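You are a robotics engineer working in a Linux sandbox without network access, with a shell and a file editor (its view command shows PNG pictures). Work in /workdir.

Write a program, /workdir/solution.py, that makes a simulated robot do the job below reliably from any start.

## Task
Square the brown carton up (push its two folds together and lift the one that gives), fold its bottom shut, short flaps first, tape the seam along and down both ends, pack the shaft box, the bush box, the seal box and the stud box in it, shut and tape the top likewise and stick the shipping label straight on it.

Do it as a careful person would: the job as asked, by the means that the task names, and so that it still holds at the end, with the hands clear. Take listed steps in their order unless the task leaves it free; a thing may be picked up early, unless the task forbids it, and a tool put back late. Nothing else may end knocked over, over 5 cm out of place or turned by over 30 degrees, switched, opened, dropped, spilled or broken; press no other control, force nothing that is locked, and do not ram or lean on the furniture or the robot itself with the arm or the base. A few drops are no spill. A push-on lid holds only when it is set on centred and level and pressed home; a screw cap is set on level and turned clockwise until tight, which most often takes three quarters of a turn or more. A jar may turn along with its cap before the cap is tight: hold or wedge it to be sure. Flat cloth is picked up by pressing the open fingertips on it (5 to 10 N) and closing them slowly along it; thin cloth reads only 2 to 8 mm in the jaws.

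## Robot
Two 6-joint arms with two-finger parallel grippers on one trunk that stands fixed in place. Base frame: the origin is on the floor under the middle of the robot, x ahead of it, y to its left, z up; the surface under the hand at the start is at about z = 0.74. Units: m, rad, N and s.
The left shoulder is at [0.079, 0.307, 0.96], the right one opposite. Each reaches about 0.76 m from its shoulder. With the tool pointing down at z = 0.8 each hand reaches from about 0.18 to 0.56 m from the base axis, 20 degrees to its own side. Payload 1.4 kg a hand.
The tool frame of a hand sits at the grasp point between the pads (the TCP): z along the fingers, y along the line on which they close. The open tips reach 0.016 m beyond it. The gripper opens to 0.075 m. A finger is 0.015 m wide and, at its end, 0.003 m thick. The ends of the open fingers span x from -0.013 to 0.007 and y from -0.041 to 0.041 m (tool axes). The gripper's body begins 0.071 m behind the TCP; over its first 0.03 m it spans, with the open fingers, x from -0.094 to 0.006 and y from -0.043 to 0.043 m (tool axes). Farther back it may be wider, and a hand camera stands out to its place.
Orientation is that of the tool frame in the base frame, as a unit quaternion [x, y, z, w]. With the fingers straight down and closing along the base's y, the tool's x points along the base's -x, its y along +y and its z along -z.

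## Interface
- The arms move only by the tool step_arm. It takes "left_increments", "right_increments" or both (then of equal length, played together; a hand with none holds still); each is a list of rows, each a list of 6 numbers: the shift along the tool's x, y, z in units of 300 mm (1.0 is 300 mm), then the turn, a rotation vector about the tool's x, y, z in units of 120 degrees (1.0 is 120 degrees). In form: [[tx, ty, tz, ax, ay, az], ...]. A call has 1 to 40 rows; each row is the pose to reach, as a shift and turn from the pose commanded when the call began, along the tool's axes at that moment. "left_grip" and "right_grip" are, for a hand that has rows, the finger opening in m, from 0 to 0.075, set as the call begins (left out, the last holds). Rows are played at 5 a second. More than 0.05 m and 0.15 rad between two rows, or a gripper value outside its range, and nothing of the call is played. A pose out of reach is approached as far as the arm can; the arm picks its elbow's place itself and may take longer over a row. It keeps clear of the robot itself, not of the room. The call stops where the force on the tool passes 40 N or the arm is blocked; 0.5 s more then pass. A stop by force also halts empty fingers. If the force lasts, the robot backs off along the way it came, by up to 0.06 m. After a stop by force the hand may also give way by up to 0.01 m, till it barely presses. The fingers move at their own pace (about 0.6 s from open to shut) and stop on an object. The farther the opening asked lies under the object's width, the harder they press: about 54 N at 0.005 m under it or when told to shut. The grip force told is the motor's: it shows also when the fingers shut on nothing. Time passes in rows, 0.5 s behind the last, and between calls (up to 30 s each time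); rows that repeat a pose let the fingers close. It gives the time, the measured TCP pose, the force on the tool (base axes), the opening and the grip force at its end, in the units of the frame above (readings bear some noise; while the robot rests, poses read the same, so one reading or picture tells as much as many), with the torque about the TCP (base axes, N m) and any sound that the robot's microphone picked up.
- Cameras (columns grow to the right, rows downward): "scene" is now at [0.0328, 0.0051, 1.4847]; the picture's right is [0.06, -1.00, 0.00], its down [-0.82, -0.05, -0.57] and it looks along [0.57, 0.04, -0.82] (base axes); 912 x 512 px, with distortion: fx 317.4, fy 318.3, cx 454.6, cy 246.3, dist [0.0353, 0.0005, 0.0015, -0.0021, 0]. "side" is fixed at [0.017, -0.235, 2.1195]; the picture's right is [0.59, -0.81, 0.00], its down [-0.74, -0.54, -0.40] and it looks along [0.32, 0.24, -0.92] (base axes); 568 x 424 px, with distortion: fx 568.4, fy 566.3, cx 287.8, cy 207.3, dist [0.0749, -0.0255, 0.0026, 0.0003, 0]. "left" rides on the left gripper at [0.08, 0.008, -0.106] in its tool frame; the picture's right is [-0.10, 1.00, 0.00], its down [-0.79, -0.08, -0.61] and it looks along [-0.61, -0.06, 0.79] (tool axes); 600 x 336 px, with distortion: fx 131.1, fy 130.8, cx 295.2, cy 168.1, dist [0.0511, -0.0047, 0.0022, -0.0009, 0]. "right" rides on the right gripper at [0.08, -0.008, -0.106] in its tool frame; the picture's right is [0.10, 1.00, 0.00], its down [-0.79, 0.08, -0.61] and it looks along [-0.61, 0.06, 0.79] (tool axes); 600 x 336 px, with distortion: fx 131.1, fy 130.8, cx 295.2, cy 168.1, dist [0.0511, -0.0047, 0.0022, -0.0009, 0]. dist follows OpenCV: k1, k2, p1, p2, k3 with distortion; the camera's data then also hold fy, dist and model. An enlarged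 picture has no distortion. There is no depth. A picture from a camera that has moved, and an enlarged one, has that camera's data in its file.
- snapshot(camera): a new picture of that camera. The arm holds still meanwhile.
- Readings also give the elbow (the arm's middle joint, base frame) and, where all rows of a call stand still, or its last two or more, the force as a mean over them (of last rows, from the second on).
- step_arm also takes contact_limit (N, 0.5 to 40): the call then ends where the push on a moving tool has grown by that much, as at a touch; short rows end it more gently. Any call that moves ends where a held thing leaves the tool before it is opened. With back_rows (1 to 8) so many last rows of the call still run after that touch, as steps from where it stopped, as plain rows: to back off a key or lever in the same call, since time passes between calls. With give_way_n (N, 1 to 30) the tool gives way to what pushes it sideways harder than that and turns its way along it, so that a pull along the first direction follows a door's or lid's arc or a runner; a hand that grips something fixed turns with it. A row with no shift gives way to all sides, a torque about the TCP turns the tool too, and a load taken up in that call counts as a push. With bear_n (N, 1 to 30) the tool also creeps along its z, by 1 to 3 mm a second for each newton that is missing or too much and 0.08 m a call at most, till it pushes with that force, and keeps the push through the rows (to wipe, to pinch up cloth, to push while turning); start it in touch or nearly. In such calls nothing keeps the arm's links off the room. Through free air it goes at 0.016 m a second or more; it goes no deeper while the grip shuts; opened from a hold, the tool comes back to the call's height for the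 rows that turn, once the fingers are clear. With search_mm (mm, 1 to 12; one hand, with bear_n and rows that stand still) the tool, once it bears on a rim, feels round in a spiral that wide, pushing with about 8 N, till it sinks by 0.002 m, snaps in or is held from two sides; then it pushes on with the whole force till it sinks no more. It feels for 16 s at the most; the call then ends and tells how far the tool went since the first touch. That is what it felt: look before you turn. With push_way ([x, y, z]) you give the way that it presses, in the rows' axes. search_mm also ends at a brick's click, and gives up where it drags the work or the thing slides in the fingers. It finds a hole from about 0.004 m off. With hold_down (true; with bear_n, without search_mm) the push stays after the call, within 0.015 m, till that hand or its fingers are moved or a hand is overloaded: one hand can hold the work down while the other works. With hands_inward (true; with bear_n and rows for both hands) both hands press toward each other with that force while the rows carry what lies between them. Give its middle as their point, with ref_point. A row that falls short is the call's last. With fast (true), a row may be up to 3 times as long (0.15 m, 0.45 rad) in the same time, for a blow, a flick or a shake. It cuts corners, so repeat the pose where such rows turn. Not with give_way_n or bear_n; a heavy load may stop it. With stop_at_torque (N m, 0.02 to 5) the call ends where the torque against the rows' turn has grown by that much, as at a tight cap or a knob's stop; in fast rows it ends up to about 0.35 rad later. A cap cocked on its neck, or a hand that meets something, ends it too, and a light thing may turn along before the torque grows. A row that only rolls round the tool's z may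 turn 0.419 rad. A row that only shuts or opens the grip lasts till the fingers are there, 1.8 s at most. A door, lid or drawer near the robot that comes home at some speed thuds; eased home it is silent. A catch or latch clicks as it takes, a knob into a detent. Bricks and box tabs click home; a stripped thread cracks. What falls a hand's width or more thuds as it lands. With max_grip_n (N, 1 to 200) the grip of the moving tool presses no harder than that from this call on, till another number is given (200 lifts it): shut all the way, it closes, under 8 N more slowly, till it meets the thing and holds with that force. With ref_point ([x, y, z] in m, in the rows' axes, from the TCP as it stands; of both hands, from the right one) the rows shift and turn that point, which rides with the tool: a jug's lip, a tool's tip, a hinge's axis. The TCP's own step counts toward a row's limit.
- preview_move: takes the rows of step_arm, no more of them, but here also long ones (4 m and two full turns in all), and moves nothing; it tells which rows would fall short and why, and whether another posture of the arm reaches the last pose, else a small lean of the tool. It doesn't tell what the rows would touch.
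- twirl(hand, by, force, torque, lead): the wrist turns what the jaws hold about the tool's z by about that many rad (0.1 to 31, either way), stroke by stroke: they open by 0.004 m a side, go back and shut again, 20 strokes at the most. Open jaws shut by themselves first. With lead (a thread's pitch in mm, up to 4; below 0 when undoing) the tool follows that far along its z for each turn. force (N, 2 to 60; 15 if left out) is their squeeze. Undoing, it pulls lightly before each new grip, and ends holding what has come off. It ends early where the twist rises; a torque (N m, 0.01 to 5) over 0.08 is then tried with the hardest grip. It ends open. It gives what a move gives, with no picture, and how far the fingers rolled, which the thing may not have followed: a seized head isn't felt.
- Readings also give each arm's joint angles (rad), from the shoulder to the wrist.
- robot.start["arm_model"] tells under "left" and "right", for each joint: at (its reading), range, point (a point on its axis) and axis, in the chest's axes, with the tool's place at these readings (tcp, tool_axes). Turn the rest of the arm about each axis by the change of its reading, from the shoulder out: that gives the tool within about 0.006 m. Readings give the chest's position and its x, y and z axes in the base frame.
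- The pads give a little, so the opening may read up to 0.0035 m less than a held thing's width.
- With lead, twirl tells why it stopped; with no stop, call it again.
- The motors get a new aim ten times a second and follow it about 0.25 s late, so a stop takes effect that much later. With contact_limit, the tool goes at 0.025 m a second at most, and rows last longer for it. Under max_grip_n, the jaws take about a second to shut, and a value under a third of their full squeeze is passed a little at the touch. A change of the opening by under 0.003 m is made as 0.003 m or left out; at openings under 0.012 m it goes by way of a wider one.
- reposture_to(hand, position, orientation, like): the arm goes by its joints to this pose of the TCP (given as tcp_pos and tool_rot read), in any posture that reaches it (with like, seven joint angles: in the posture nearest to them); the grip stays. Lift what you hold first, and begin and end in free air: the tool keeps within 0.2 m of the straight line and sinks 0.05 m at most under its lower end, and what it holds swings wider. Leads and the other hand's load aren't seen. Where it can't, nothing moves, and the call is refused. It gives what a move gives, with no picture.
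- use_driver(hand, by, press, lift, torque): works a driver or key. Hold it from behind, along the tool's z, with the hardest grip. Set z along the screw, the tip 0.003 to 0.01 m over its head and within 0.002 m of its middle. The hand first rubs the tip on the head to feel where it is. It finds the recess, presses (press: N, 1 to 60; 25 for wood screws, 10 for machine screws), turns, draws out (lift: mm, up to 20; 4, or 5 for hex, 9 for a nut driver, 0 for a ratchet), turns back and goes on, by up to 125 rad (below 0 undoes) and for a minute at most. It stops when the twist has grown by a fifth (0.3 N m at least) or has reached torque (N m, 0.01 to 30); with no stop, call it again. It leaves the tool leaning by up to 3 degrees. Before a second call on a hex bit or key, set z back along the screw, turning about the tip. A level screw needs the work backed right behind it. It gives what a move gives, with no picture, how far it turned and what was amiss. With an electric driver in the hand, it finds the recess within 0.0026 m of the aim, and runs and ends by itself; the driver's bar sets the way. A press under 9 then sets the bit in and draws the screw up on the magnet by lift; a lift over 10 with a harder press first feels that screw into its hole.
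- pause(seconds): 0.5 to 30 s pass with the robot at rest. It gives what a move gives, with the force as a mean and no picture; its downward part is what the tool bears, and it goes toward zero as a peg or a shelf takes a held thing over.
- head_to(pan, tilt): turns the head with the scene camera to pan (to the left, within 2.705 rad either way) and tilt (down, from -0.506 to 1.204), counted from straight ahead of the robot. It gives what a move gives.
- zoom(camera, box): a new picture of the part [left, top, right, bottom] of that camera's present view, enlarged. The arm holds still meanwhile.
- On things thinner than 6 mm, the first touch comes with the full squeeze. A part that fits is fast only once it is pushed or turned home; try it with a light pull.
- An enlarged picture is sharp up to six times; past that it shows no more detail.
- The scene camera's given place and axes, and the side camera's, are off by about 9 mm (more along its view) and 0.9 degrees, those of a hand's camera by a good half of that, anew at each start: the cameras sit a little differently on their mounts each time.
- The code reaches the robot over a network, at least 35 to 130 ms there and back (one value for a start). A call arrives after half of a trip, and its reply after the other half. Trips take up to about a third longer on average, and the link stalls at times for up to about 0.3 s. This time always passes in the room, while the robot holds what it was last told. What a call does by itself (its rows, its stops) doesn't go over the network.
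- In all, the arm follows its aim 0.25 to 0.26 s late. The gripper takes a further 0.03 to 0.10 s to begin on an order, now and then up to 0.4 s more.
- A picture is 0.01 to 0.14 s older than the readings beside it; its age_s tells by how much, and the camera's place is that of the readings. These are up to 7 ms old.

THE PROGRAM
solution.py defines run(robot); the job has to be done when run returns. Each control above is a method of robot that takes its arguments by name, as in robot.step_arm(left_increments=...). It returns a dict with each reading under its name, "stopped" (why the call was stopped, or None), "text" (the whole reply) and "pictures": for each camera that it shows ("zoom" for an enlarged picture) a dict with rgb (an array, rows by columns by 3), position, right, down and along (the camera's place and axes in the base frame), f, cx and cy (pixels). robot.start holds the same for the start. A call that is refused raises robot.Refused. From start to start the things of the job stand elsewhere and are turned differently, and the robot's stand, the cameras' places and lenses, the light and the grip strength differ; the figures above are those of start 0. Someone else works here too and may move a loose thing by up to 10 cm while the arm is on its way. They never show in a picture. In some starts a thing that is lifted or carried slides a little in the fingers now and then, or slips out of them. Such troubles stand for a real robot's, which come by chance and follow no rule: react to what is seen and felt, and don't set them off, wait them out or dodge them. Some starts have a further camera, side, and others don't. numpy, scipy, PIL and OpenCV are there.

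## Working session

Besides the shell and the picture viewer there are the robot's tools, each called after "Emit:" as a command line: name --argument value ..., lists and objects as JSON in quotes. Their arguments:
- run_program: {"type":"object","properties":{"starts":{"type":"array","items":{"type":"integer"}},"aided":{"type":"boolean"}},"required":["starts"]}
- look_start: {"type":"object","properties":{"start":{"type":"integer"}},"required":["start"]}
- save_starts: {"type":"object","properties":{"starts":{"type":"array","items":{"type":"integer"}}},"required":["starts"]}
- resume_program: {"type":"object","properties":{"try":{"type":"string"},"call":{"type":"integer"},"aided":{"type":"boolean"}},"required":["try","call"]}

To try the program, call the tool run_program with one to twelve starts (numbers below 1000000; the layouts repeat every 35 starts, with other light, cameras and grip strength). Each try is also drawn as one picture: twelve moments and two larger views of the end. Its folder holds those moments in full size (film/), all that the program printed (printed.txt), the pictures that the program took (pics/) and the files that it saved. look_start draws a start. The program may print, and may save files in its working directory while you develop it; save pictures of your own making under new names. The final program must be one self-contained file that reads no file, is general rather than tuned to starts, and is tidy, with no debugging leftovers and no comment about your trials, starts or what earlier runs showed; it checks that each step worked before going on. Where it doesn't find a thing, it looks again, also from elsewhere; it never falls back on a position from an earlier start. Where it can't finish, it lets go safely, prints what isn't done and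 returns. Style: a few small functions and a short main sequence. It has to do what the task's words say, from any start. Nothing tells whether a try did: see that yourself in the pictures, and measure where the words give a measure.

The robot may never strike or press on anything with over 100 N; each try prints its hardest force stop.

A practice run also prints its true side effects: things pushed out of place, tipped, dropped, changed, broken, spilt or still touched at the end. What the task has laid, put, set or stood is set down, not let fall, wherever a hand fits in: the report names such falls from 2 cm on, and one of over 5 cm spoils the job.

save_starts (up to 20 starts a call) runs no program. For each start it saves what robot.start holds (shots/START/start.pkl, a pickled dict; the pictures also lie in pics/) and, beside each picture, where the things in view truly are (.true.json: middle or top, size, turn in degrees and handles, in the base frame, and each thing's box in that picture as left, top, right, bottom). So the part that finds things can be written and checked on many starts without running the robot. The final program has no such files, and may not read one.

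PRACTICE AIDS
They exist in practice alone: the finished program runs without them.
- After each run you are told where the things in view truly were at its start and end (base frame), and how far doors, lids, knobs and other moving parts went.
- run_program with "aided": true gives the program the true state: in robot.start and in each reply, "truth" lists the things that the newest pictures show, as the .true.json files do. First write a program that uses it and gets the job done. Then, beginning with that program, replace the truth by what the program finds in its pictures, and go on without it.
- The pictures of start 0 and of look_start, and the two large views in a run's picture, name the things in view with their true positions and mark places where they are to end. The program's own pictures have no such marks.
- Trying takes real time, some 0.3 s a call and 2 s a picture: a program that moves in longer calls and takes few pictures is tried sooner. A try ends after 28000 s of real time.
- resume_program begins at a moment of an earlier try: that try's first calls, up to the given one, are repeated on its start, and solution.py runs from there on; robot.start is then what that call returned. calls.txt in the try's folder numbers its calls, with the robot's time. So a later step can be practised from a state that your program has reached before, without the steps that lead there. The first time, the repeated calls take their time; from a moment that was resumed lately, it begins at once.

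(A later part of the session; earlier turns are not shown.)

```bash
cd /workdir && sed -n 1,560p src/e_job.py
```

```text
# ---------------------------------------------------------------- picking and placing

def pick(rig, hand, name, grasp, width, force):
    """Takes a thing by this grasp (a pose in its frame) and lifts it a little; False if the jaws missed it."""
    place, gun = rig.places[name], name == 'gun'
    T, above = place @ grasp, (0.07 if gun else 0.055) * Z
    behind = moved(T, -0.022 * gun * place[:3, 0])
    rig.travel(hand, moved(behind, above), min(0.075, width + 0.03))
    if has_moved(rig, name):
        return False
    rig.track({hand: [moved(behind, above - 0.015 * Z), behind] + [T] * gun}, cap=3)
    rig.grip(hand, 0, force)
    rig.shift(**{hand: above - 0.017 * Z})
    if abs(rig.opening(hand) - width) > 0.007:
        rig.move({hand: T})
        rig.grip(hand, 0.075)
        rig.shift(**{hand: above})
        return False
    rig.holds[hand], rig.load[hand] = name, balls_of(name, np.linalg.inv(grasp))
    del rig.blocks[name]
    return True


def persist(rig, action):
    """Does something with a thing in the hand, and begins anew if the thing slips out."""
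    for _ in range(4):
        try:
            return action()
        except Slipped as slip:
            print(slip)
            rig.withdraw()
            find(rig, slip.name)
    raise Trouble('a thing kept slipping from the fingers')


def release(rig, hand, name, place, spread=0.03):
    del rig.holds[hand]
    rig.grip(hand, min(0.075, rig.opening(hand) + spread))
    rig.load[hand] = NOTHING
    note(rig, name, place)


def set_down(rig, hand, name, grasp, place):
    T = place @ grasp
    rig.travel(hand, moved(T, 0.04 * Z), step=0.03)
    rig.track({hand: moved(T, 0.015 * Z)}, tries=2)
    rig.move({hand: [moved(rig.told[hand], -0.015 * Z), moved(T, -0.002 * Z)]}, 0.008)
    release(rig, hand, name, place)
    rig.shift(**{hand: (0.075 if name == 'gun' else 0.065) * Z})


def on_table(rig, points):
    """How far the outermost of these points lies inside the table's edges."""
    return -clearance(np.c_[points[:, :2], np.full((len(points), 2), [-1, 0])][:, None], [rig.table]).max()


def spots(xs, ys, yaws, z=TABLE):
    return [flat(x, y, yaw, z) for x in xs for y in ys for yaw in yaws]


def drag(rig, start, goal, height, reach, feet, weight, friction):
    """Slides the carton, which rests on these feet, with a fingertip of each hand on its top; reach gives their places along it."""
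    path = [between(start, goal, s) for s in np.linspace(0, 1, 9)]
    touches, others = {}, [None] * 3
    for hand, along in zip(HANDS, reach):
        def balls(poses):
            return arm_balls(hand, np.array([joints(hand, T) for T in poses[::4]]), hand_balls(0))

        def room(poses):
            apart = min(clearance(mine[None], [], theirs)[0] for mine, theirs in zip(balls(poses), others))
            return min(0.02, apart - 0.01, rig.rate(hand, [moved(T, up * Z) for T in poses[::4] for up in (0.01, 0.04)], ('carton',)))

        touches[hand] = best([[tip(put(T, [0, along, height]), aim(-azimuth * SIGN[hand], lean)) for T in path]
                              for lean in (25, 10, 37) for azimuth in (45, 20, 70, 0)], room, -0.005)
        others = balls(touches[hand])
    for hand, poses in touches.items():
        rig.travel(hand, moved(poses[0], 0.04 * Z), 0)
    rig.track({hand: moved(poses[0], 0.012 * Z) for hand, poses in touches.items()}, cap=3)
    rig.move({hand: poses[0] for hand, poses in touches.items()}, 0.01)
    down = 4 + weight / 2
    legs = {hand: np.diff([tip_of(T) for T in poses], axis=0) for hand, poses in touches.items()}
    work = friction * (2 * down + weight) * np.linalg.norm(np.diff([put(T, feet) for T in path], axis=0), axis=2).mean(1)
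    shares = work / (sum((leg ** 2).sum(1) for leg in legs.values()) + 1e-12)
    rig.move({hand: [pushing(hand, poses[0], -down * Z)]
              + [pushing(hand, T, share * leg - down * Z) for T, share, leg in zip(poses[1:], shares, legs[hand])]
              for hand, poses in touches.items()}, 0.01)
    rig.shift(left=0.05 * Z, right=0.05 * Z)


# ---------------------------------------------------------------- the gun

TAPING_GRASP = pose(HANDLE, aim(180))


def plain_grasp(lean):
    return pose(HANDLE, aim(0, lean))


def gun_room(rig, place, grasps):
    """Room to spare for the gun at this place, and for the hand at these grasps."""
    balls = balls_of('gun', moved(place, 0.012 * Z))
    room = clearance(balls[None], rig.obstacles(('gun', 'table')))[0]
    return min(room, on_table(rig, balls[6:]), *(rig.rate('right', moved(place @ G, up * Z), ('gun',), 0.05) + 0.3 * (up - 0.01) for G in grasps for up in (0.01, 0.05)))


def take_gun(rig, grasp):
    for _ in range(4):
        if 'right' in rig.holds:
            return
        find(rig, 'gun')
        if not pick(rig, 'right', 'gun', grasp, 0.022, 200):
            rig.retire('right')
    if 'right' not in rig.holds:
        raise Trouble('the tape gun could not be taken')


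def move_gun(rig, grasp, place):
    def carry():
        take_gun(rig, grasp)
        set_down(rig, 'right', 'gun', grasp, place)

    persist(rig, carry)


def turning_place(rig, C, height, lean):
    """The room at the place on the carton where the gun can lie so that the hand can take it either way round, and that place."""
    def room(T):
        poses = [moved(T @ G, up * Z) for G in (plain_grasp(lean), TAPING_GRASP) for up in (0.02, 0.055)]
        spare = 0.1 * margin('right', poses)
        return spare if spare < 0 else min(clearance(balls_of('gun', T)[None], rig.obstacles(('gun', 'carton', 'table')))[0], rig.rate('right', poses, ('gun', 'carton'), 0.05))

    xs, ys = ((-0.06, -0.03, 0), np.arange(-0.24, 0.04, 0.03)) if height < 0.05 else ((-0.03, 0), (-0.06, -0.03, 0, 0.03))
    places = [pose(put(C, [x, y, height]), turn(Z, yaw)) @ pose([-0.03, 0, 0]) for x in xs for y in ys for yaw in range(-100, -20, 10)]
    return max(((room(T), T) for T in places), key=lambda pair: pair[0])


def park_gun(rig):
    """Lays the gun, held for taping, as far to the right as there is room."""
    places = spots(np.arange(0.25, 0.6, 0.03), np.arange(-0.63, -0.1, 0.03), range(75, 300, 15))
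    places = sorted((T for T in places if margin('right', T @ TAPING_GRASP) > 0.12), key=lambda T: balls_of('gun', T)[:, 1].max())
    place = next((T for T in places if gun_room(rig, T, [TAPING_GRASP]) > 0.012), None)
    if place is None:
        raise Trouble('there is no room for the tape gun')
    move_gun(rig, TAPING_GRASP, place)


def home_lean(rig, ignore=()):
    return best((15, 25, 8, 0), lambda lean: min(0.015, rig.rate('right', [moved(rig.places['gun home'] @ plain_grasp(lean), up * Z) for up in (0, 0.065)], ('gun', 'table') + ignore)))


def ready_gun(rig):
    """Turns the gun round, since the wrist can tape with it only when it holds it back to front."""
    lean = home_lean(rig)
    move_gun(rig, plain_grasp(lean), turning_place(rig, rig.places['carton'], 0.012, lean)[1])
    park_gun(rig)


def return_gun(rig):
    """Slides the finished carton to where the label can be put on, and turns the gun round on it again."""
    lean, home = home_lean(rig, ('carton',)), balls_of('gun', rig.places['gun home'])[None]
    goals = [C for C in spots((0.44, 0.48), (0.05, 0.09, 0.13), (25, 0, 90))
             if standing_room(rig, C, 0.1) > 0.01 and clearance(home, [block(C, *SHAPES['top shut'][0])])[0] > 0.03]
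    goals = [C for yaw in (25, 0, 90) for C in goals if abs(yaw_of(C) - yaw) < 1 and turning_place(rig, C, CREASE['top'] + 0.003, lean)[0] > 0.008]
    goal = best([next(C for C in goals if round(yaw_of(C)) == yaw) for yaw in {round(yaw_of(C)) for C in goals}], lambda C: 200 - label_plan(rig, label_places(C))[0])
    slide_shut(rig, 'top', goal, lambda C, tries: near(C, goal, 0.02 + 0.005 * tries, 8 + 2 * tries))
    rig.retire('left')
    move_gun(rig, TAPING_GRASP, turning_place(rig, rig.places['carton'], CREASE['top'] + 0.003, lean)[1])
    move_gun(rig, plain_grasp(lean), rig.places['gun home'])


# ---------------------------------------------------------------- squaring and turning

def at_fold(C, hand, point, lean=45):
    return C @ tip(point, turn(X, -lean * SIGN[hand]) @ aim(0))


def fold_at(angle):
    """The right fold of the carton as it is opened."""
    return np.array([0, -0.12, 0.004]) + 0.168 * turn(X, -angle) @ -Y


def clamp(C, hand, centre, pitch, out=0.0):
    """Fingertips against an end wall."""
    R = turn(Y, pitch) @ axes(turn(X, -78 * SIGN[hand]) @ -Z, Z)
    return C @ tip(centre + (0.12 + out) * SIGN[hand] * Y - 0.005 * R[:, 0], R)


# For each quarter turn: the tilts (0 is bottom up), how far the bottom reaches, the grip point and the jaws' opening.
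TURNS = {1: ((-90, 0), DEPTH + FLAP, np.array([0, 0, 0.02]), 0.05),
         2: ((0, -90), DEPTH + 0.004, np.array([0.02, 0, 0]), 0.05),
         3: ((-90, -180), DEPTH + 0.004, np.array([0.02, 0, 0.01]), 0.035)}


def quarter_turn(number, start, goal):
    """Frames, grip points and angles by which the carton is turned."""
    tilts, bottom, grip, _ = TURNS[number]

    def height(tilt):
        up = np.cos(np.radians(tilt))
        return max(-up * bottom, up * (DEPTH + FLAP)) + 0.089 * abs(np.sin(np.radians(tilt)))

    shares = np.r_[0, np.linspace(0, 1, 10), 1]
    lifts = np.r_[0, np.full(10, 0.03), 0]
    turned = shares * (tilts[1] - tilts[0])
    return [(between(start, goal, s), (height(tilts[0] + a) + lift) * Z + turn(Y, a) @ grip, a + 90 * (number > 1))
            for s, a, lift in zip(shares, turned, lifts)]


def turn_plan(rig, number, start, goal, ignore=()):
    """The room that a quarter turn leaves, and each hand's best roll for it."""
    stages, rolls, spare = quarter_turn(number, start, goal), {}, 1

    def rate(hand, roll):
        poses = [clamp(C, hand, p, a + roll) for C, p, a in stages[4:9:2]]
        poses += [clamp(C, hand, p, a + roll, out) for C, p, a in (stages[0], stages[-1]) for out in (0, 0.02)]
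        return rig.rate(hand, poses, ('carton',) + ignore, TURNS[number][3])

    for hand in HANDS[::-1]:
        room, rolls[hand] = max((rate(hand, roll), roll) for roll in (-90, -75, -60, -45))
        spare = min(spare, room)
        if ignore and spare < -0.01:
            break
    return spare, rolls


def stations():
    """Places where the carton faces the robot, so that both hands reach it alike."""
    return [flat(x, y, np.degrees(np.arctan2(y, x - 0.06)) + skew)
            for x in (0.39, 0.42, 0.45, 0.48) for y in np.arange(0, 0.21, 0.03) for skew in (-6, -3, 0, 3)]


def outline(C, low, high):
    return put(C, [[x, y, 0] for x in (low[0], high[0]) for y in (low[1], high[1])])


def standing_room(rig, C, half):
    """Room round the carton that reaches so far across, and how safely it stands on the table."""
    rim = np.vstack([rod([x, -0.125, 0.03], [x, 0.125, 0.03], 0, 4) for x in (-half, half)])
    return min(clearance(np.c_[put(C, rim[:, :3]), rim[:, 3]][None], rig.obstacles(('carton', 'table', *BOXES)))[0],
               on_table(rig, outline(C, [-0.04, -0.12], [0.04, 0.12])) - 0.015)


def rate_station(rig, C):
    room = min(standing_room(rig, C, 0.137), 0.01 + 0.1 * swing_poses(C, C, 'bottom')[0])
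    return room if room < 0 else min(room, *(turn_plan(rig, n, C, C, tuple(BOXES))[0] for n in TURNS))


def rate_bench(rig, C):
    """How well the open carton stands for folding its short flaps and for packing."""
    return min(standing_room(rig, C, 0.1), 0.1 * swing_poses(C, C, 'bottom')[0], 0.1 * margin('left', inside(C, 'stud box', -0.036, 0.012, 0.02, 0)),
               rig.rate('left', long_flap(C, 'top', 'left', -1, 0, 0.025, 0.03), ('carton', *BOXES)),
               *(short_flap_skew(rig, C, end, hand)[0] for hand in HANDS for end in CREASE))


def rate_squaring(rig, C, station):
    boxes = tuple(BOXES)
    poses = {'left': [at_fold(C, 'left', [0, 0.14, 0.02]), at_fold(C, 'left', [0, 0.12, 0.03], 62)],
             'right': [at_fold(C, 'right', [0, -0.31, 0.02]), cradle(C, 10, 0.06), cradle(C, 90), cradle(C, 135)]}
    rim = np.vstack([rod([x, -0.29, 0.02], [x, 0.12, 0.02], 0, 9) for x in (-0.137, 0, 0.137)])
    room = clearance(np.c_[put(C, rim[:, :3]), rim[:, 3]][None], rig.obstacles(boxes + ('carton', 'table')))[0]
    spare = min(room, on_table(rig, outline(C, [-0.05, -0.29], [0.05, 0.14])) - 0.01,
                *(rig.rate(hand, poses[hand], boxes + ('carton', 'table')) for hand in HANDS))
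    return spare if spare < -0.003 else min(spare, turn_plan(rig, 1, C, station, boxes)[0])


def choose_places(rig):
    """Where the carton is turned, where its flaps are folded, where it is taped and where it is squared."""
    now = rig.places['carton']
    station = best(stations(), lambda C: min(rate_station(rig, C), 0.01) - 0.02 * gap(C, flat(0.44, 0, 0))[0], -0.005)
    bench = best([station] + spots((0.39, 0.42, 0.45), (0, 0.04, 0.08), (0, 8)), lambda C: min(rate_bench(rig, C), 0.01) - 0.01 * gap(C, station)[0], 0)
    options = spots(np.arange(0.38, 0.49, 0.02), np.arange(0, 0.22, 0.03), range(-1, 24, 6))
    squaring = best(options, lambda C: min(rate_squaring(rig, C, station), 0.01) - 0.01 * gap(C, now)[0], -0.003)
    rig.places.update(station=station, bench=bench, squaring=squaring, **{end + ' taping': taping_place(rig, end, bench) for end in CREASE})


LEFT_FOLD, RUN_UP, JAWS = 0.121 * Y, 0.016 * Y, 0.028


def squeeze(C, right, fold, force, left_lean=38, lift=1):
    """Commands under which the right hand, at this pose, pushes its fold toward the left fingertip."""
    way = C[:3, :3] @ unit(LEFT_FOLD - fold) * force
    return {'left': pushing('left', at_fold(C, 'left', LEFT_FOLD, left_lean), -way * [0.85, 0.85, 0] - (2 + 0.25 * force) * Z),
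            'right': pushing('right', right, way + lift * Z)}


def span(rig):
    return np.linalg.norm(tip_of(rig.at('left')) - tip_of(rig.at('right')))


def nudge(C, jaws, angle, out=0.0):
    """The right hand with its upper fingertip in the middle of the fold; at angle 0 the lower one is on the table."""
    reach = (jaws / 2 + 0.003) * np.sqrt(0.5)
    return at_fold(C, 'right', fold_at(angle) + [0, -0.002 - reach - out, reach - 0.006])


def meet_folds(rig, C, jaws):
    """Stands the left fingertip on the table as a stop and pushes the carton up to it; C is where it then lies."""
    poses = {'left': at_fold(C, 'left', LEFT_FOLD, 38), 'right': nudge(C, jaws, 0, 0.03)}
    for hand, T in poses.items():
        rig.travel(hand, moved(T, 0.035 * Z), jaws * (hand == 'right'))
    rig.track({hand: moved(T, 0.012 * Z) for hand, T in poses.items()}, cap=3)
    rig.move({hand: [T, pushing(hand, T, -(7 if hand == 'left' else 3) * Z)] for hand, T in poses.items()}, 0.008)
    hover = (rig.at('right')[2, 3] - poses['right'][2, 3] + 0.002) * Z
    rig.track({'right': [moved(nudge(C, jaws, 0, out), hover) for out in (0.03, 0.015)]}, cap=2, step=0.008)
    log('hover', hover[2], rig.at('right')[2, 3] - poses['right'][2, 3] - hover[2], tip_of(rig.at('left'))[2])
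    return rig.move(squeeze(C, moved(nudge(C, jaws, 0), hover), fold_at(0), 10, lift=0), 0.006)


def press_folds(rig, C, jaws, stages):
    steps = [squeeze(C, nudge(C, jaws, angle), fold_at(angle), force) for angle, force in stages]
    rig.move({hand: [step[hand] for step in steps] for hand in HANDS}, 0.008)


def crack_open(rig, C, jaws):
    """Pushes the folds together and lifts the right one, which gives; False if the carton stayed flat."""
    if not meet_folds(rig, C, jaws):
        return False
    before = span(rig)
    for stages in (((2, 24), (2, 24), (5, 24), (5, 24), (9, 22)), ((16, 16), (22, 12), (27, 10))):
        press_folds(rig, C, jaws, stages)
        log('crack', true_shear(rig), round(1000 * (span(rig) - before), 1))
        if span(rig) < before - 0.025:
            return False
    for stages in (((33, 8.5), (40, 7.5)), ((50, 7), (60, 6.5))):
        if span(rig) > before - 0.005:
            press_folds(rig, C, jaws, ((20, 4), (5, 2)))
            return False
        press_folds(rig, C, jaws, stages)
        log('crack', true_shear(rig), round(1000 * (span(rig) - before), 1))
    return True


def cradle(C, angle, out=0.0):
    """The right jaws, open by JAWS, astride the right fold."""
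    below = max(angle, 45)
    lower = JAWS * np.sqrt(0.5) / np.sin(np.radians(below)) * turn(X, -below) @ Y
    return at_fold(C, 'right', fold_at(angle) + lower + JAWS / 2 * turn(X, -45) @ Z - out * Y)


def lift_fold(rig, C, angles):
    """Lifts the fold in the right jaws through these angles; False if the carton does not follow."""
    steps = [squeeze(C, cradle(C, a), fold_at(a), np.interp(a, [10, 22, 30, 45, 60, 90], [18, 14, 11.5, 8.5, 6.5, 4.5]),
                     np.interp(a, [10, 30, 75, 105], [38, 45, 45, 62])) for a in angles]
    rig.insist({hand: [step[hand] for step in steps] for hand in HANDS}, 0.009, {'right': JAWS})
    log('lift', angles[-1], true_shear(rig), rig.at('right')[:3, 3] - cradle(C, angles[-1])[:3, 3], tip_of(rig.at('left')) - put(C, LEFT_FOLD), round(span(rig), 3))
    if span(rig) < np.linalg.norm(LEFT_FOLD - fold_at(angles[-1])) + 0.03:
        return True
    rig.insist({'right': [cradle(C, a) for a in np.linspace(angles[-1], 10, 6)]}, 0.012)
    rig.grip('right', 0.07)
    rig.insist({'right': cradle(C, 10, 0.07)}, 0.012)
    return False


def take_fold(rig, C, shear):
    """Stands the left fingertip down as a stop and lifts the fold of a carton that is ajar already."""
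    stop, angle = at_fold(C, 'left', LEFT_FOLD, 38), max(13, shear)
    rig.travel('left', moved(stop, 0.035 * Z), 0)
    rig.move({'left': [stop, pushing('left', stop, -7 * Z)]}, 0.008)
    rig.travel('right', cradle(C, angle, 0.07), 0.07)
    rig.move({'right': [cradle(C, angle, 0.05), cradle(C, angle, RUN_UP[1])]}, 0.012)
    rig.grip('right', JAWS)
    return all(lift_fold(rig, C, (a,)) for a in (14, 22, 30, 45, 60) if a > shear)


def square_up(rig):
    """Opens the carton and bends it past square, so that it springs back to square."""
    for jaws in (0.007, 0.01, 0.004, 0.007, 0.01, None):
        C, shear = find_tube(rig)
        if abs(shear - 90) < 12:
            return
        if jaws is None or shear > 90:
            raise Trouble('the carton could not be squared')
        C = (place_flat(rig) if shear < 15 else C) @ pose(RUN_UP)
        opened = crack_open(rig, C, jaws) if shear < 5.5 else take_fold(rig, C, shear)
        if opened and all(lift_fold(rig, C, angles) for angles in ((75,), (90, 105), (120,), (130,))):
            rig.call('pause', seconds=30)
            rig.insist({'right': [cradle(C, a) for a in (120, 105, 90)] + [backed(cradle(C, 85), 0.04)]}, 0.012)
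            rig.insist({'left': at_fold(C, 'left', LEFT_FOLD + [0, 0.03, 0.004], 62)}, 0.012)
            rig.shift(left=C[:3, :3] @ [0, 0.03, 0.06])
        else:
            rig.shift(left=C[:3, :3] @ [0, 0.02, 0.05], right=C[:3, :3] @ [0, -0.05, 0.03])


def turn_over(rig, number, before, after):
    """Turns the carton by a quarter between both hands and sets it down at the station."""
    start = find_tube(rig)[0] if before == 'lying' else find_carton(rig, before)
    spare, rolls = turn_plan(rig, number, start, rig.places['station'])
    log('turn', number, spare, rolls)
    if spare < -0.035:
        raise Trouble('the carton stands where it cannot be turned')
    plan = quarter_turn(number, start, rig.places['station'])

    def poses(stages, out=0.0, force=0.0):
        return {hand: [pushing(hand, clamp(C, hand, p, a + rolls[hand], out), -force * SIGN[hand] * C[:3, 1]) for C, p, a in stages] for hand in HANDS}

    for hand, (T,) in poses(plan[:1], 0.02).items():
        rig.travel(hand, T, TURNS[number][3])
    rig.move(poses(plan[:1]), 0.012)
    for stages in (plan[:1] + plan[:2], plan[2:7], plan[7:-1], plan[-1:]):
        rig.move(poses(stages, force=6), 0.011)
        log(' turning', turn_report(rig, stages[-1]))
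    rig.move(poses(plan[-1:], 0.003), 0.006)
    rig.move(poses(plan[-1:], 0.035))
    note(rig, 'carton', rig.places['station'], after)


# ---------------------------------------------------------------- the flaps

def on_flap(C, end, way, angle, R, out, aside, up=0.068):
    """The hand, turned by R, with its fingertip on the outside of the flap that folds this way."""
    crease = CREASE[end] * Z - way * [WIDTH, LENGTH, 0] - 0.0035 * abs(way[1]) * Z
    return C @ tip(crease + aside + turn(np.cross(Z, way), angle) @ (up * Z - out * way), R)


def short_flap(C, end, hand, skew, angle, out=0.002):
    R = aim(-90 * SIGN[hand] + skew, np.interp(angle, [0, 30, 70, 130], [60, 45, 45, 15]))
    return on_flap(C, end, -SIGN[hand] * Y, angle, R, out, 0.025 * (end == 'top' and hand == 'right') * X)


def short_flap_skew(rig, C, end, hand):
    """The room that a hand has at its short flap, and how far it is best turned for it."""
    return max((min(0.012, rig.rate(hand, [short_flap(C, end, hand, skew, *at) for at in ((0, 0.04), (30, 0.06), (70,), (97,), (125,), (155,))], ('carton', *BOXES)))
                - 1e-5 * abs(skew), skew) for skew in (0, -12, 12, -24, 24))


def long_flap(C, end, hand, side, angle, out=0.003, along=0.0, azimuth=-125, up=0.068):
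    """A fingertip on the outside of the far (side 1) or near (side -1) long flap."""
    aims = ((azimuth, 50, 0), (-90, 25, -22)) if side > 0 else ((0, 65, 0), (0, 35, 0)) if hand == 'right' else ((-50, 55, 0), (-50, 35, 0))
    R = aim(*(np.interp(angle, [0, 90], pair) for pair in zip(*aims)))
    return on_flap(C, end, -side * X, angle, R, out, along * Y, up)


def bend(rig, on, spans, cap=12, force=0, brace=None):
    """Bends flaps through their spans of angles; the fingertips wait for the card, so as not to slide down it.

    brace gives the hand that keeps the carton in place meanwhile, its pose and how hard it bears down."""
    angle, last, stalls = min(a for a, _ in spans.values()), max(b for _, b in spans.values()), 0
    for _ in range(8 + int(last - angle) // 8):
        goals, ways, push = {}, {}, {}
        for hand, span in spans.items():
            a = np.clip(angle, *span)
            goals[hand], ways[hand] = on(hand, a), unit(tip_of(on(hand, a + 1)) - tip_of(on(hand, a - 1)))
            push[hand] = force * min(1, (a - span[0]) / 28) * ways[hand]
        if brace:
            hand, T, down = brace
            goals[hand], ways[hand] = rig.level(hand, T) if down else T, sum(ways.values()) * [-1, -1, 0]
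            push[hand] = sum(push.values()) * [-1, -1, 0] - down * Z
        rig.track(goals, cap, push=push)
        lag = sum((tip_of(T) - tip_of(rig.at(hand))) @ ways[hand] for hand, T in goals.items()) / len(spans) / 0.0012
        log(' bend', round(angle), round(lag))
        stalls = (stalls + 1) * (lag > 19)
        if angle == last and lag < 6 or stalls > 3:
            return
        angle = min(last, angle + np.clip(20 - lag, 0, 14))


def fold_short_flaps(rig, end):
    """Bends both flaps far in and holds them, since card springs back; over the boxes a long flap traps the right one."""
    deepest = {'left': 155, 'right': 155 if end == 'bottom' else 97}

    def on(hand, *at):
        return short_flap(C, end, hand, skews[hand], *at)

    def let_go(*hands):
        rig.insist({hand: [on(hand, a) for a in np.linspace(deepest[hand], 45, 8)] + [on(hand, 30, 0.06)] for hand in hands}, 0.025)

    def trap(hand, angle, out=0.003):
        return long_flap(C, end, hand, -1, angle, out, 0.03)

    for tries in range(4):
        C = on_bench(rig, end)
        angles = find_flaps(rig, C, end)
        if min(angles[hand] for hand in HANDS) > 76:
            return
        if tries == 3:
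            raise Trouble('the short flaps would not stay in')
        skews = {hand: short_flap_skew(rig, C, end, hand)[1] for hand in HANDS}
        first = {hand: np.clip(angles[hand] - 10, -5, 70) for hand in HANDS}
        for hand in HANDS:
            rig.travel(hand, on(hand, first[hand], 0.04), 0)
        rig.track({hand: on(hand, first[hand], 0.015) for hand in HANDS}, cap=3)
        ahead = max(HANDS, key=first.get)
        if abs(first['left'] - first['right']) > 25:
            first[ahead] = 97
            bend(rig, on, {ahead: (angles[ahead], 97)})
        bend(rig, on, {hand: (first[hand], deepest[hand]) for hand in HANDS})
        rig.call('pause', seconds=30)
        if end == 'top':
            let_go('left')
            rig.travel('left', trap('left', 0, 0.025))
            bend(rig, trap, {'left': (0, 70)}, 8)
            let_go('right')
            rig.move({'left': [trap('left', 45), trap('left', 25, 0.04)]})
        else:
            let_go(*HANDS)


def swing_poses(start, goal, end):
    """The left jaws round the far flap's edge on the way from start to goal, and the margin that the joints keep."""
    options = [[between(start, goal, s) @ pose([WIDTH, along, CREASE[end] + 0.072 + 0.004 * (lean > 70)], aim(-90, lean)) for s in np.linspace(0, 1, 6)]
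               for along, lean in ((0.06, 50), (0.06, 62), (0.03, 62), (0.03, 68), (0.02, 75))]
    return max(((min(0.15, margin('left', poses + [moved(poses[k], 0.04 * Z) for k in (0, -1)])), poses) for poses in options), key=lambda pair: pair[0])


def swing_to(rig, end, goal):
    """Slides and turns the open carton by its far flap."""
    for _ in range(3):
        C = find_carton(rig, end + ' open')
        if near(C, goal, 0.015, 4.5):
            return C
        poses = swing_poses(C, goal, end)[1]
        rig.travel('left', moved(poses[0], 0.04 * Z), 0.07)
        rig.track({'left': [moved(poses[0], 0.025 * Z), poses[0]]}, cap=3)
        rig.grip('left', 0)
        rig.track({'left': poses[1:] + poses[-1:]}, cap=6, step=0.012)
        rig.grip('left', 0.05)
        rig.shift(left=0.02 * Z)
        rig.track({'left': moved(poses[-1], 0.052 * Z)}, cap=3, tries=2)
        note(rig, 'carton', goal, end + ' open')
    return find_carton(rig, end + ' open')


def on_bench(rig, end):
    C = find_carton(rig, end + ' open')
    return C if rate_bench(rig, C) > 0.003 or find_flaps(rig, C, end)['left'] > 76 else swing_to(rig, end, rig.places['bench'])


def bend_long_flaps(rig, C, end, angles):
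    """Bends one long flap down after the other, and the other hand keeps the carton from sliding away."""
    def on(hand, angle, out=0.003, up=0.068):
        return long_flap(C, end, hand, SIGN[hand], angle, out, azimuth=azimuth, up=up)

    azimuth = best((-155, -145, -135, -125, -115), lambda a: min(0.012, rig.rate('left', [long_flap(C, end, 'left', 1, *at, azimuth=a) for at in ((0, 0.035), (35, 0.05), (88,))], ('carton',))) - 1e-5 * a, -0.03)
    for hand in HANDS[::-1]:
        rig.travel(hand, on(hand, angles[hand], 0.035), 0.04 * (hand == 'right'))
    order, brace = HANDS[::-1], None
    if angles['right'] < 25:
        order, brace = HANDS, ('right', on('right', angles['right'], 0, 0.04), 0)
        rig.track({'right': on('right', angles['right'], 0.015, 0.04)}, cap=3)
    for hand in order:
        rig.lead[hand] = np.zeros(6)
        rig.track({hand: on(hand, angles[hand], 0.015)}, cap=3)
        bend(rig, on, {hand: (angles[hand] - 5, 88)}, 7, 4.5, brace)
        brace, rig.lead[hand] = (hand, on(hand, 88), 11), np.zeros(6)
        rig.move({hand: pushing(hand, on(hand, 88), -11 * Z)}, 0.012)
    rig.call('pause', seconds=4)
    rig.move({hand: [on(hand, a) for a in (75, 62, 50)] + [on(hand, 35, 0.05)] for hand in HANDS}, 0.02)


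def fold_long_flaps(rig, end):
    """Turns the carton to where it is taped, and bends its long flaps until they stay half shut."""
    rig.retire('right')
    for tries in range(4):
        C = find_carton(rig, end + ' open')
        if find_flaps(rig, C, end)['far'] < 15:
            C = swing_to(rig, end, rig.places[end + ' taping'])
        angles = find_flaps(rig, C, end)
        if min(angles['far'], angles['near']) > 40:
```

```bash
cd /workdir && cat src/c_things.py && cat src/a_kin.py
```

```text
# ---------------------------------------------------------------- the things

# The carton's frame lies on the table under the middle of its walls, x across it and y along its seam.
LENGTH, WIDTH, DEPTH, FLAP = 0.122, 0.087, 0.0505, 0.086   # half sizes of the walls, and a flap's length
CREASE = {'bottom': FLAP + 2 * DEPTH, 'top': 2 * DEPTH + 0.002}   # height of the long creases with that end up
BOXES = {'shaft box': (0.096, 0.052, 0.05), 'bush box': (0.072, 0.046, 0.034),
         'seal box': (0.056, 0.05, 0.026), 'stud box': (0.084, 0.032, 0.028)}
SHAPES = {name: [([-a / 2, -b / 2, 0], [a / 2, b / 2, c])] for name, (a, b, c) in BOXES.items()}
SHAPES.update({
    'gun': [([-0.154, -0.03, 0.01], [-0.02, -0.004, 0.048]), ([-0.02, -0.05, 0], [0.096, 0.063, 0.058]),
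            ([0.09, -0.064, 0], [0.154, -0.015, 0.058])],
    'feeder': [([-0.085, -0.062, 0], [0.062, 0.062, 0.077])],
    'tipped': [([-0.137, -0.125, 0], [0.137, 0.125, 0.178])]})
for end, height in CREASE.items():
    walls = ([-0.09, -0.125, 0], [0.09, 0.125, height + 0.003])
    SHAPES[end + ' shut'] = [walls]
    SHAPES[end + ' ajar'] = [(walls[0], [0.09, 0.125, height + 0.06])]
    SHAPES[end + ' open'] = [([-0.09, -0.125, 0], [0.09, 0.125, height + FLAP])]

# The gun's frame lies under its middle as it rests on its side, x from the handle toward the roller.
ROLLER, HANDLE = np.array([0.141, -0.05, 0.029]), np.array([-0.05, -0.0168, 0.025])
GUN_BALLS = np.vstack([rod([-0.14, -0.0168, 0.029], [-0.03, -0.0168, 0.029], 0.018, 6),
                       rod([0.141, -0.05, 0.013], [0.141, -0.05, 0.045], 0.0125, 3),
                       rod([0.08, -0.03, 0.013], [0.125, -0.04, 0.013], 0.012, 3)]
                      + [rod([0.04 + 0.033 * np.cos(a), 0.0075 + 0.033 * np.sin(a), 0.024],
                             [0.04 + 0.033 * np.cos(a), 0.0075 + 0.033 * np.sin(a), 0.035], 0.024, 2)
                         for a in np.arange(8) * np.pi / 4])


def balls_of(name, T=np.eye(4)):
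    """Balls that fill the gun or a box, whose frame is T."""
    if name == 'gun':
        balls = GUN_BALLS
    else:
        a, b, c = BOXES[name]
        balls = np.vstack([rod([0.012 - a / 2, y, z], [a / 2 - 0.012, y, z], 0.013, 4)
                           for y in (0.012 - b / 2, b / 2 - 0.012) for z in (0.013, c - 0.012)])
    return np.c_[put(T, balls[:, :3]), balls[:, 3]]


def note(rig, name, T, shape=None):
    """Keeps where a thing is, for the arms to go round it."""
    rig.places[name] = T
    rig.blocks[name] = [block(T, *corners) for corners in SHAPES[shape or name]]
    return T


def note_tube(rig, C, shear):
    """Keeps where the carton lies on its long wall, opened by this angle."""
    reach = 2 * WIDTH * turn(X, -shear) @ -Y
    rig.places['carton'] = C
    rig.blocks['carton'] = [block(C, [-0.137, min(0, reach[1]) - LENGTH, 0], [0.137, max(0, reach[1]) + LENGTH, max(0.014, reach[2] + 0.005)])]
    return C, shear
"""Squares a flat carton, tapes its bottom, packs four boxes, tapes its top and labels it."""
import re

import cv2
import numpy as np
from scipy import ndimage
from scipy.optimize import least_squares
from scipy.spatial.transform import Rotation

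# ---------------------------------------------------------------- geometry

X, Y, Z = np.eye(3)
TABLE = 0.74
HANDS = ('left', 'right')
SIGN = {'left': 1, 'right': -1}


class Trouble(Exception):
    """A step did not work."""


class Slipped(Trouble):
    """A thing has left the jaws."""

    def __init__(self, name):
        super().__init__(f'the {name} slipped from the fingers')
        self.name = name


def unit(v):
    return np.asarray(v, float) / np.linalg.norm(v)


def turn(axis, degrees):
    return Rotation.from_rotvec(np.radians(degrees) * unit(axis)).as_matrix()


def pose(p=(0, 0, 0), R=np.eye(3)):
    T = np.eye(4)
    T[:3, :3], T[:3, 3] = R, p
    return T


def flat(x, y, yaw, z=TABLE):
    return pose([x, y, z], turn(Z, yaw))


def yaw_of(T):
    return np.degrees(np.arctan2(T[1, 0], T[0, 0]))


def wrap(degrees, period=360):
    return (degrees + period / 2) % period - period / 2


def put(T, points):
    return np.asarray(points, float) @ T[:3, :3].T + T[:3, 3]


def moved(T, shift):
    return pose(T[:3, 3] + shift, T[:3, :3])


def backed(T, distance):
    return moved(T, -distance * T[:3, 2])


def axes(z, x):
    z = unit(z)
    x = unit(x - np.dot(x, z) * z)
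    return np.column_stack([x, np.cross(z, x), z])


def aim(azimuth, lean=0, side=0, roll=0):
    """Tool pointing down, then leant toward the azimuth, with the camera on the other side, and toward its left."""
    return turn(Z, azimuth) @ turn(X, side) @ turn(Y, -lean) @ axes(-Z, -X) @ turn(Z, roll)


def tip(p, R):
    """Tool pose with the fingertips at p."""
    return pose(np.asarray(p, float) - 0.016 * R[:, 2], R)


def tip_of(T):
    return put(T, 0.016 * Z)


def gap(A, B):
    return np.linalg.norm(A[:3, 3] - B[:3, 3]), Rotation.from_matrix(A[:3, :3].T @ B[:3, :3]).magnitude()


def near(A, B, distance, degrees):
    return gap(A, B)[0] < distance and gap(A, B)[1] < np.radians(degrees)


def between(A, B, s):
    step = Rotation.from_matrix(A[:3, :3].T @ B[:3, :3]).as_rotvec()
    return pose(A[:3, 3] + s * (B[:3, 3] - A[:3, 3]), A[:3, :3] @ Rotation.from_rotvec(s * step).as_matrix())


# ---------------------------------------------------------------- the arms

LOW = np.array([-1.9, -1.536, 0.44, -1.536, -1.536, -2.059])
HIGH = np.array([1.9, 2.059, 3.054, 1.536, 1.536, 2.059])
STIFFNESS = np.array([80., 80, 80, 10, 10, 10])
UPPER, FORE, CRANK, WRIST, PALM = 0.264, 0.2522, 0.2402, 0.0739, np.array([0.044, 0, 0.1664])


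def shoulder(hand):
    return np.array([0.06, 0.3 * SIGN[hand], 0.96])


def joints(hand, T):
    """Joint angles for a tool pose; out of reach, those of the stretched arm."""
    p = put(T, -PALM) - shoulder(hand)
    yaw = np.arctan2(p[1], p[0])
    x, _, z = (turn(Z, -np.degrees(yaw)) @ T[:3, :3]).T
    pitch = (np.arctan2(z[0], z[2]) + 0.5) % (2 * np.pi) - 0.5
    r, h = np.hypot(p[0], p[1]) - 0.02 - WRIST * np.sin(pitch), p[2] - WRIST * np.cos(pitch)
    c = np.clip((r * r + h * h - UPPER ** 2 - FORE ** 2) / (2 * UPPER * FORE), -1, 1)
    lift = np.arctan2(r, h) - np.arctan2(FORE * np.sqrt(1 - c * c), UPPER + FORE * c)
    elbow = np.arccos(c) + CRANK
    x0 = np.array([np.cos(pitch), 0, -np.sin(pitch)])
    roll = np.arctan2(np.cross(x0, x) @ z, x0 @ x)
    return np.array([yaw, lift, elbow, pitch - lift - elbow, np.arcsin(np.clip(z[1], -1, 1)), roll])


def margin(hand, poses):
    """Least distance of the joints from their limits over these poses."""
    q = np.array([joints(hand, T) for T in np.reshape(poses, (-1, 4, 4))])
    return min((q - LOW).min(), (HIGH - q).min())


def chain(hand, q):
    """Shoulder, elbow, both wrist points and the wrist's motor, and the tool pose, for rows of joint angles."""
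    yaw, lift, elbow, pitch, swing, roll = np.atleast_2d(q).T
    out = np.column_stack([np.cos(yaw), np.sin(yaw), 0 * yaw])
    points = [shoulder(hand) + 0.02 * out]
    for length, a in ((UPPER, lift), (FORE, lift + elbow - CRANK), (WRIST, lift + elbow + pitch),
                      (0.056, lift + elbow + pitch - np.pi / 2)):
        points.append(points[-1] + length * (np.sin(a)[:, None] * out + np.cos(a)[:, None] * Z))
    R = (Rotation.from_euler('ZYX', np.column_stack([yaw, lift + elbow + pitch, -swing]))
         * Rotation.from_rotvec(roll[:, None] * Z)).as_matrix()
    T = np.tile(np.eye(4), (len(yaw), 1, 1))
    T[:, :3, :3], T[:, :3, 3] = R, points[3] + R @ PALM
    return np.stack(points, 1), T


def tool(hand, q):
    return chain(hand, q)[1][0]


def within(hand, T):
    """The pose T or, where a joint would pass its limit, the nearest one that has the fingertips in the same place."""
    def miss(q):
        S = tool(hand, q)
        return np.r_[30 * (tip_of(S) - tip_of(T)), Rotation.from_matrix(S[:3, :3].T @ T[:3, :3]).as_rotvec()]

    if margin(hand, T) > 0.015:
        return T
    return tool(hand, least_squares(miss, np.clip(joints(hand, T), LOW + 0.03, HIGH - 0.03), bounds=(LOW + 0.02, HIGH - 0.02), max_nfev=20).x)


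def jacobian(hand, q, point):
    T = chain(hand, np.vstack([q, q + 1e-5 * np.eye(6)]))[1]
    places = (T @ np.linalg.inv(T[0]) @ np.r_[point, 1])[:, :3]
    return (places[1:] - places[0]).T / 1e-5


def lead_for(hand, T, force, point=None):
    """How far the commands of the soft joints must lead for the hand to push with this force."""
    return jacobian(hand, joints(hand, T), tip_of(T) if point is None else point).T @ force / STIFFNESS


def force_of(hand, T, lead, point=None):
    weight = np.array([1, 1, 1, 3, 3, 3.])
    J = jacobian(hand, joints(hand, T), tip_of(T) if point is None else point)
    return np.linalg.lstsq(J.T * weight[:, None], STIFFNESS * lead * weight, rcond=None)[0]


def leading(hand, T, lead):
    """The command that is ahead of T by this lead, but not so far that the arm counts as blocked."""
    q = joints(hand, T)
    return tool(hand, np.clip(q + lead * min(1, 0.115 / (gap(tool(hand, q + lead), T)[0] + 1e-9)), LOW + 0.02, HIGH - 0.02))


def pushing(hand, T, force):
    """The command under which the hand stands at T and pushes with this force."""
    T = within(hand, T)
    return leading(hand, T, lead_for(hand, T, force))


# ---------------------------------------------------------------- keeping clear

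def rod(a, b, radius, count):
    """Balls (x, y, z, radius) in a row."""
    return np.c_[np.linspace(a, b, count), np.full(count, radius)]


def hand_balls(opening):
    balls = [rod([x, -0.027, -0.084], [x, 0.027, -0.084], 0.017, 3) for x in (-0.01, -0.044, -0.078)]
    balls += [rod([-0.044, 0, -0.12], [-0.044, 0, -0.15], 0.032, 2), rod([0.01, 0, -0.128], [0.06, 0, -0.125], 0.009, 4),
              rod([0.09, 0, -0.123], [0.09, 0, -0.123], 0.02, 1)]
    for side in (1, -1):
        near, far = side * (opening / 2 + 0.002), side * (opening / 2 + 0.011)
        balls += [rod([0, near, 0.011], [-0.002, far, -0.06], 0.005, 6),
                  rod([-0.004, near, 0.011], [-0.079, far, -0.063], 0.005, 7)]
    return np.vstack(balls)


def arm_balls(hand, q, riding):
    """Balls of the arm and of all that rides with its tool, for rows of joint angles."""
    points, T = chain(hand, q)
    parts = []
    for link, radius, shares in ((0, 0.045, (0.4, 0.6, 0.8, 1)), (1, 0.04, (0.15, 0.3, 0.45, 0.6, 0.75, 0.9)), (2, 0.038, (0, 0.5, 1)),
                                 (3, 0.033, (1,))):
        for s in shares:
            parts.append(np.c_[points[:, link] + s * (points[:, link + 1] - points[:, link]), np.full(len(T), radius)])
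    carried = np.einsum('nij,bj->nbi', T[:, :3, :3], riding[:, :3]) + T[:, None, :3, 3]
    radii = np.broadcast_to(riding[:, 3:], carried.shape[:2] + (1,))
    return np.concatenate([np.stack(parts, 1), np.concatenate([carried, radii], 2)], 1)


def block(T, low, high):
    """An obstacle that spans from low to high in the frame T."""
    return T @ pose(np.add(low, high) / 2), np.subtract(high, low) / 2


def clearance(balls, blocks, others=None):
    """Least free distance of each row of balls."""
    least = np.full(len(balls), 1.0)
    for T, half in blocks:
        d = np.abs((balls[..., :3] - T[:3, 3]) @ T[:3, :3]) - half
        d = np.linalg.norm(np.maximum(d, 0), axis=-1) + np.minimum(d.max(-1), 0) - balls[..., 3]
        least = np.minimum(least, d.min(1))
    if others is not None:
        a, b = balls[..., :3], others[:, :3]
        d = np.sqrt(np.abs((a * a).sum(-1)[..., None] + (b * b).sum(-1) - 2 * a @ b.T))
        least = np.minimum(least, (d - balls[..., 3:] - others[:, 3]).min((1, 2)))
    return least


BODY = [block(pose(), [-0.07, -0.41, 0.8], [0.175, 0.41, 0.89]), block(pose(), [-0.07, -0.04, 0.8], [0.01, 0.04, 1.5])]
LEVER = np.array([0.45, 0.45, 0.35, 0.25, 0.2, 0.12])


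def route(start, goal, clear):
    """Joint angles to pass from start to goal; clear tells the free distance for rows of them."""
    ends = np.array([start, goal])
    at_ends, room = clear(ends) - 0.002, 0.03

    def length(a, b):
        return np.linalg.norm((a - b) * LEVER, axis=-1)

    def free(a, b):
        q = np.linspace(a, b, int(length(a, b) / 0.012) + 2)
        return (clear(q) >= np.minimum(room, (at_ends + 0.1 * length(q[:, None], ends)).min(1))).all()

    if free(start, goal):
        return [goal]
    chance = np.random.default_rng(0)
    trees = [[[start]], [[goal]]]
    for n in range(4000):
        room = 0.03 - 0.006 * (n // 900)
        mine, other = trees[n % 2], trees[1 - n % 2]
        spread = chance.choice([0.03, 0.07, 0.15])
        q = np.clip(chance.choice(ends + np.outer([1, -1], goal - start) * chance.random() ** 2 / 2)
                    + chance.normal(0, spread, 6) / LEVER / 1.5, LOW + 0.08, HIGH - 0.08)
        branch = min(mine, key=lambda b: length(b[-1], q))
        if not free(branch[-1], q):
            continue
        mine.append(branch + [q])
        facing = min(other, key=lambda b: length(b[-1], q))
        if free(q, facing[-1]):
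            return shortened((mine[-1] + facing[::-1])[::1 - 2 * (n % 2)], free)[1:]
    log('no way', start, goal, at_ends)
    raise Trouble('the arm found no free way')


def shortened(path, free):
    for _ in range(3):
        path = [path[0]] + [q for a, b in zip(path, path[1:]) for q in np.linspace(a, b, 4)[1:]]
        kept, i = [path[0]], 0
        while i < len(path) - 1:
            i = next((k for k in range(len(path) - 1, i + 1, -1) if free(path[i], path[k])), i + 1)
            kept.append(path[i])
        path = kept[::-1]
    return path[::-1]
```

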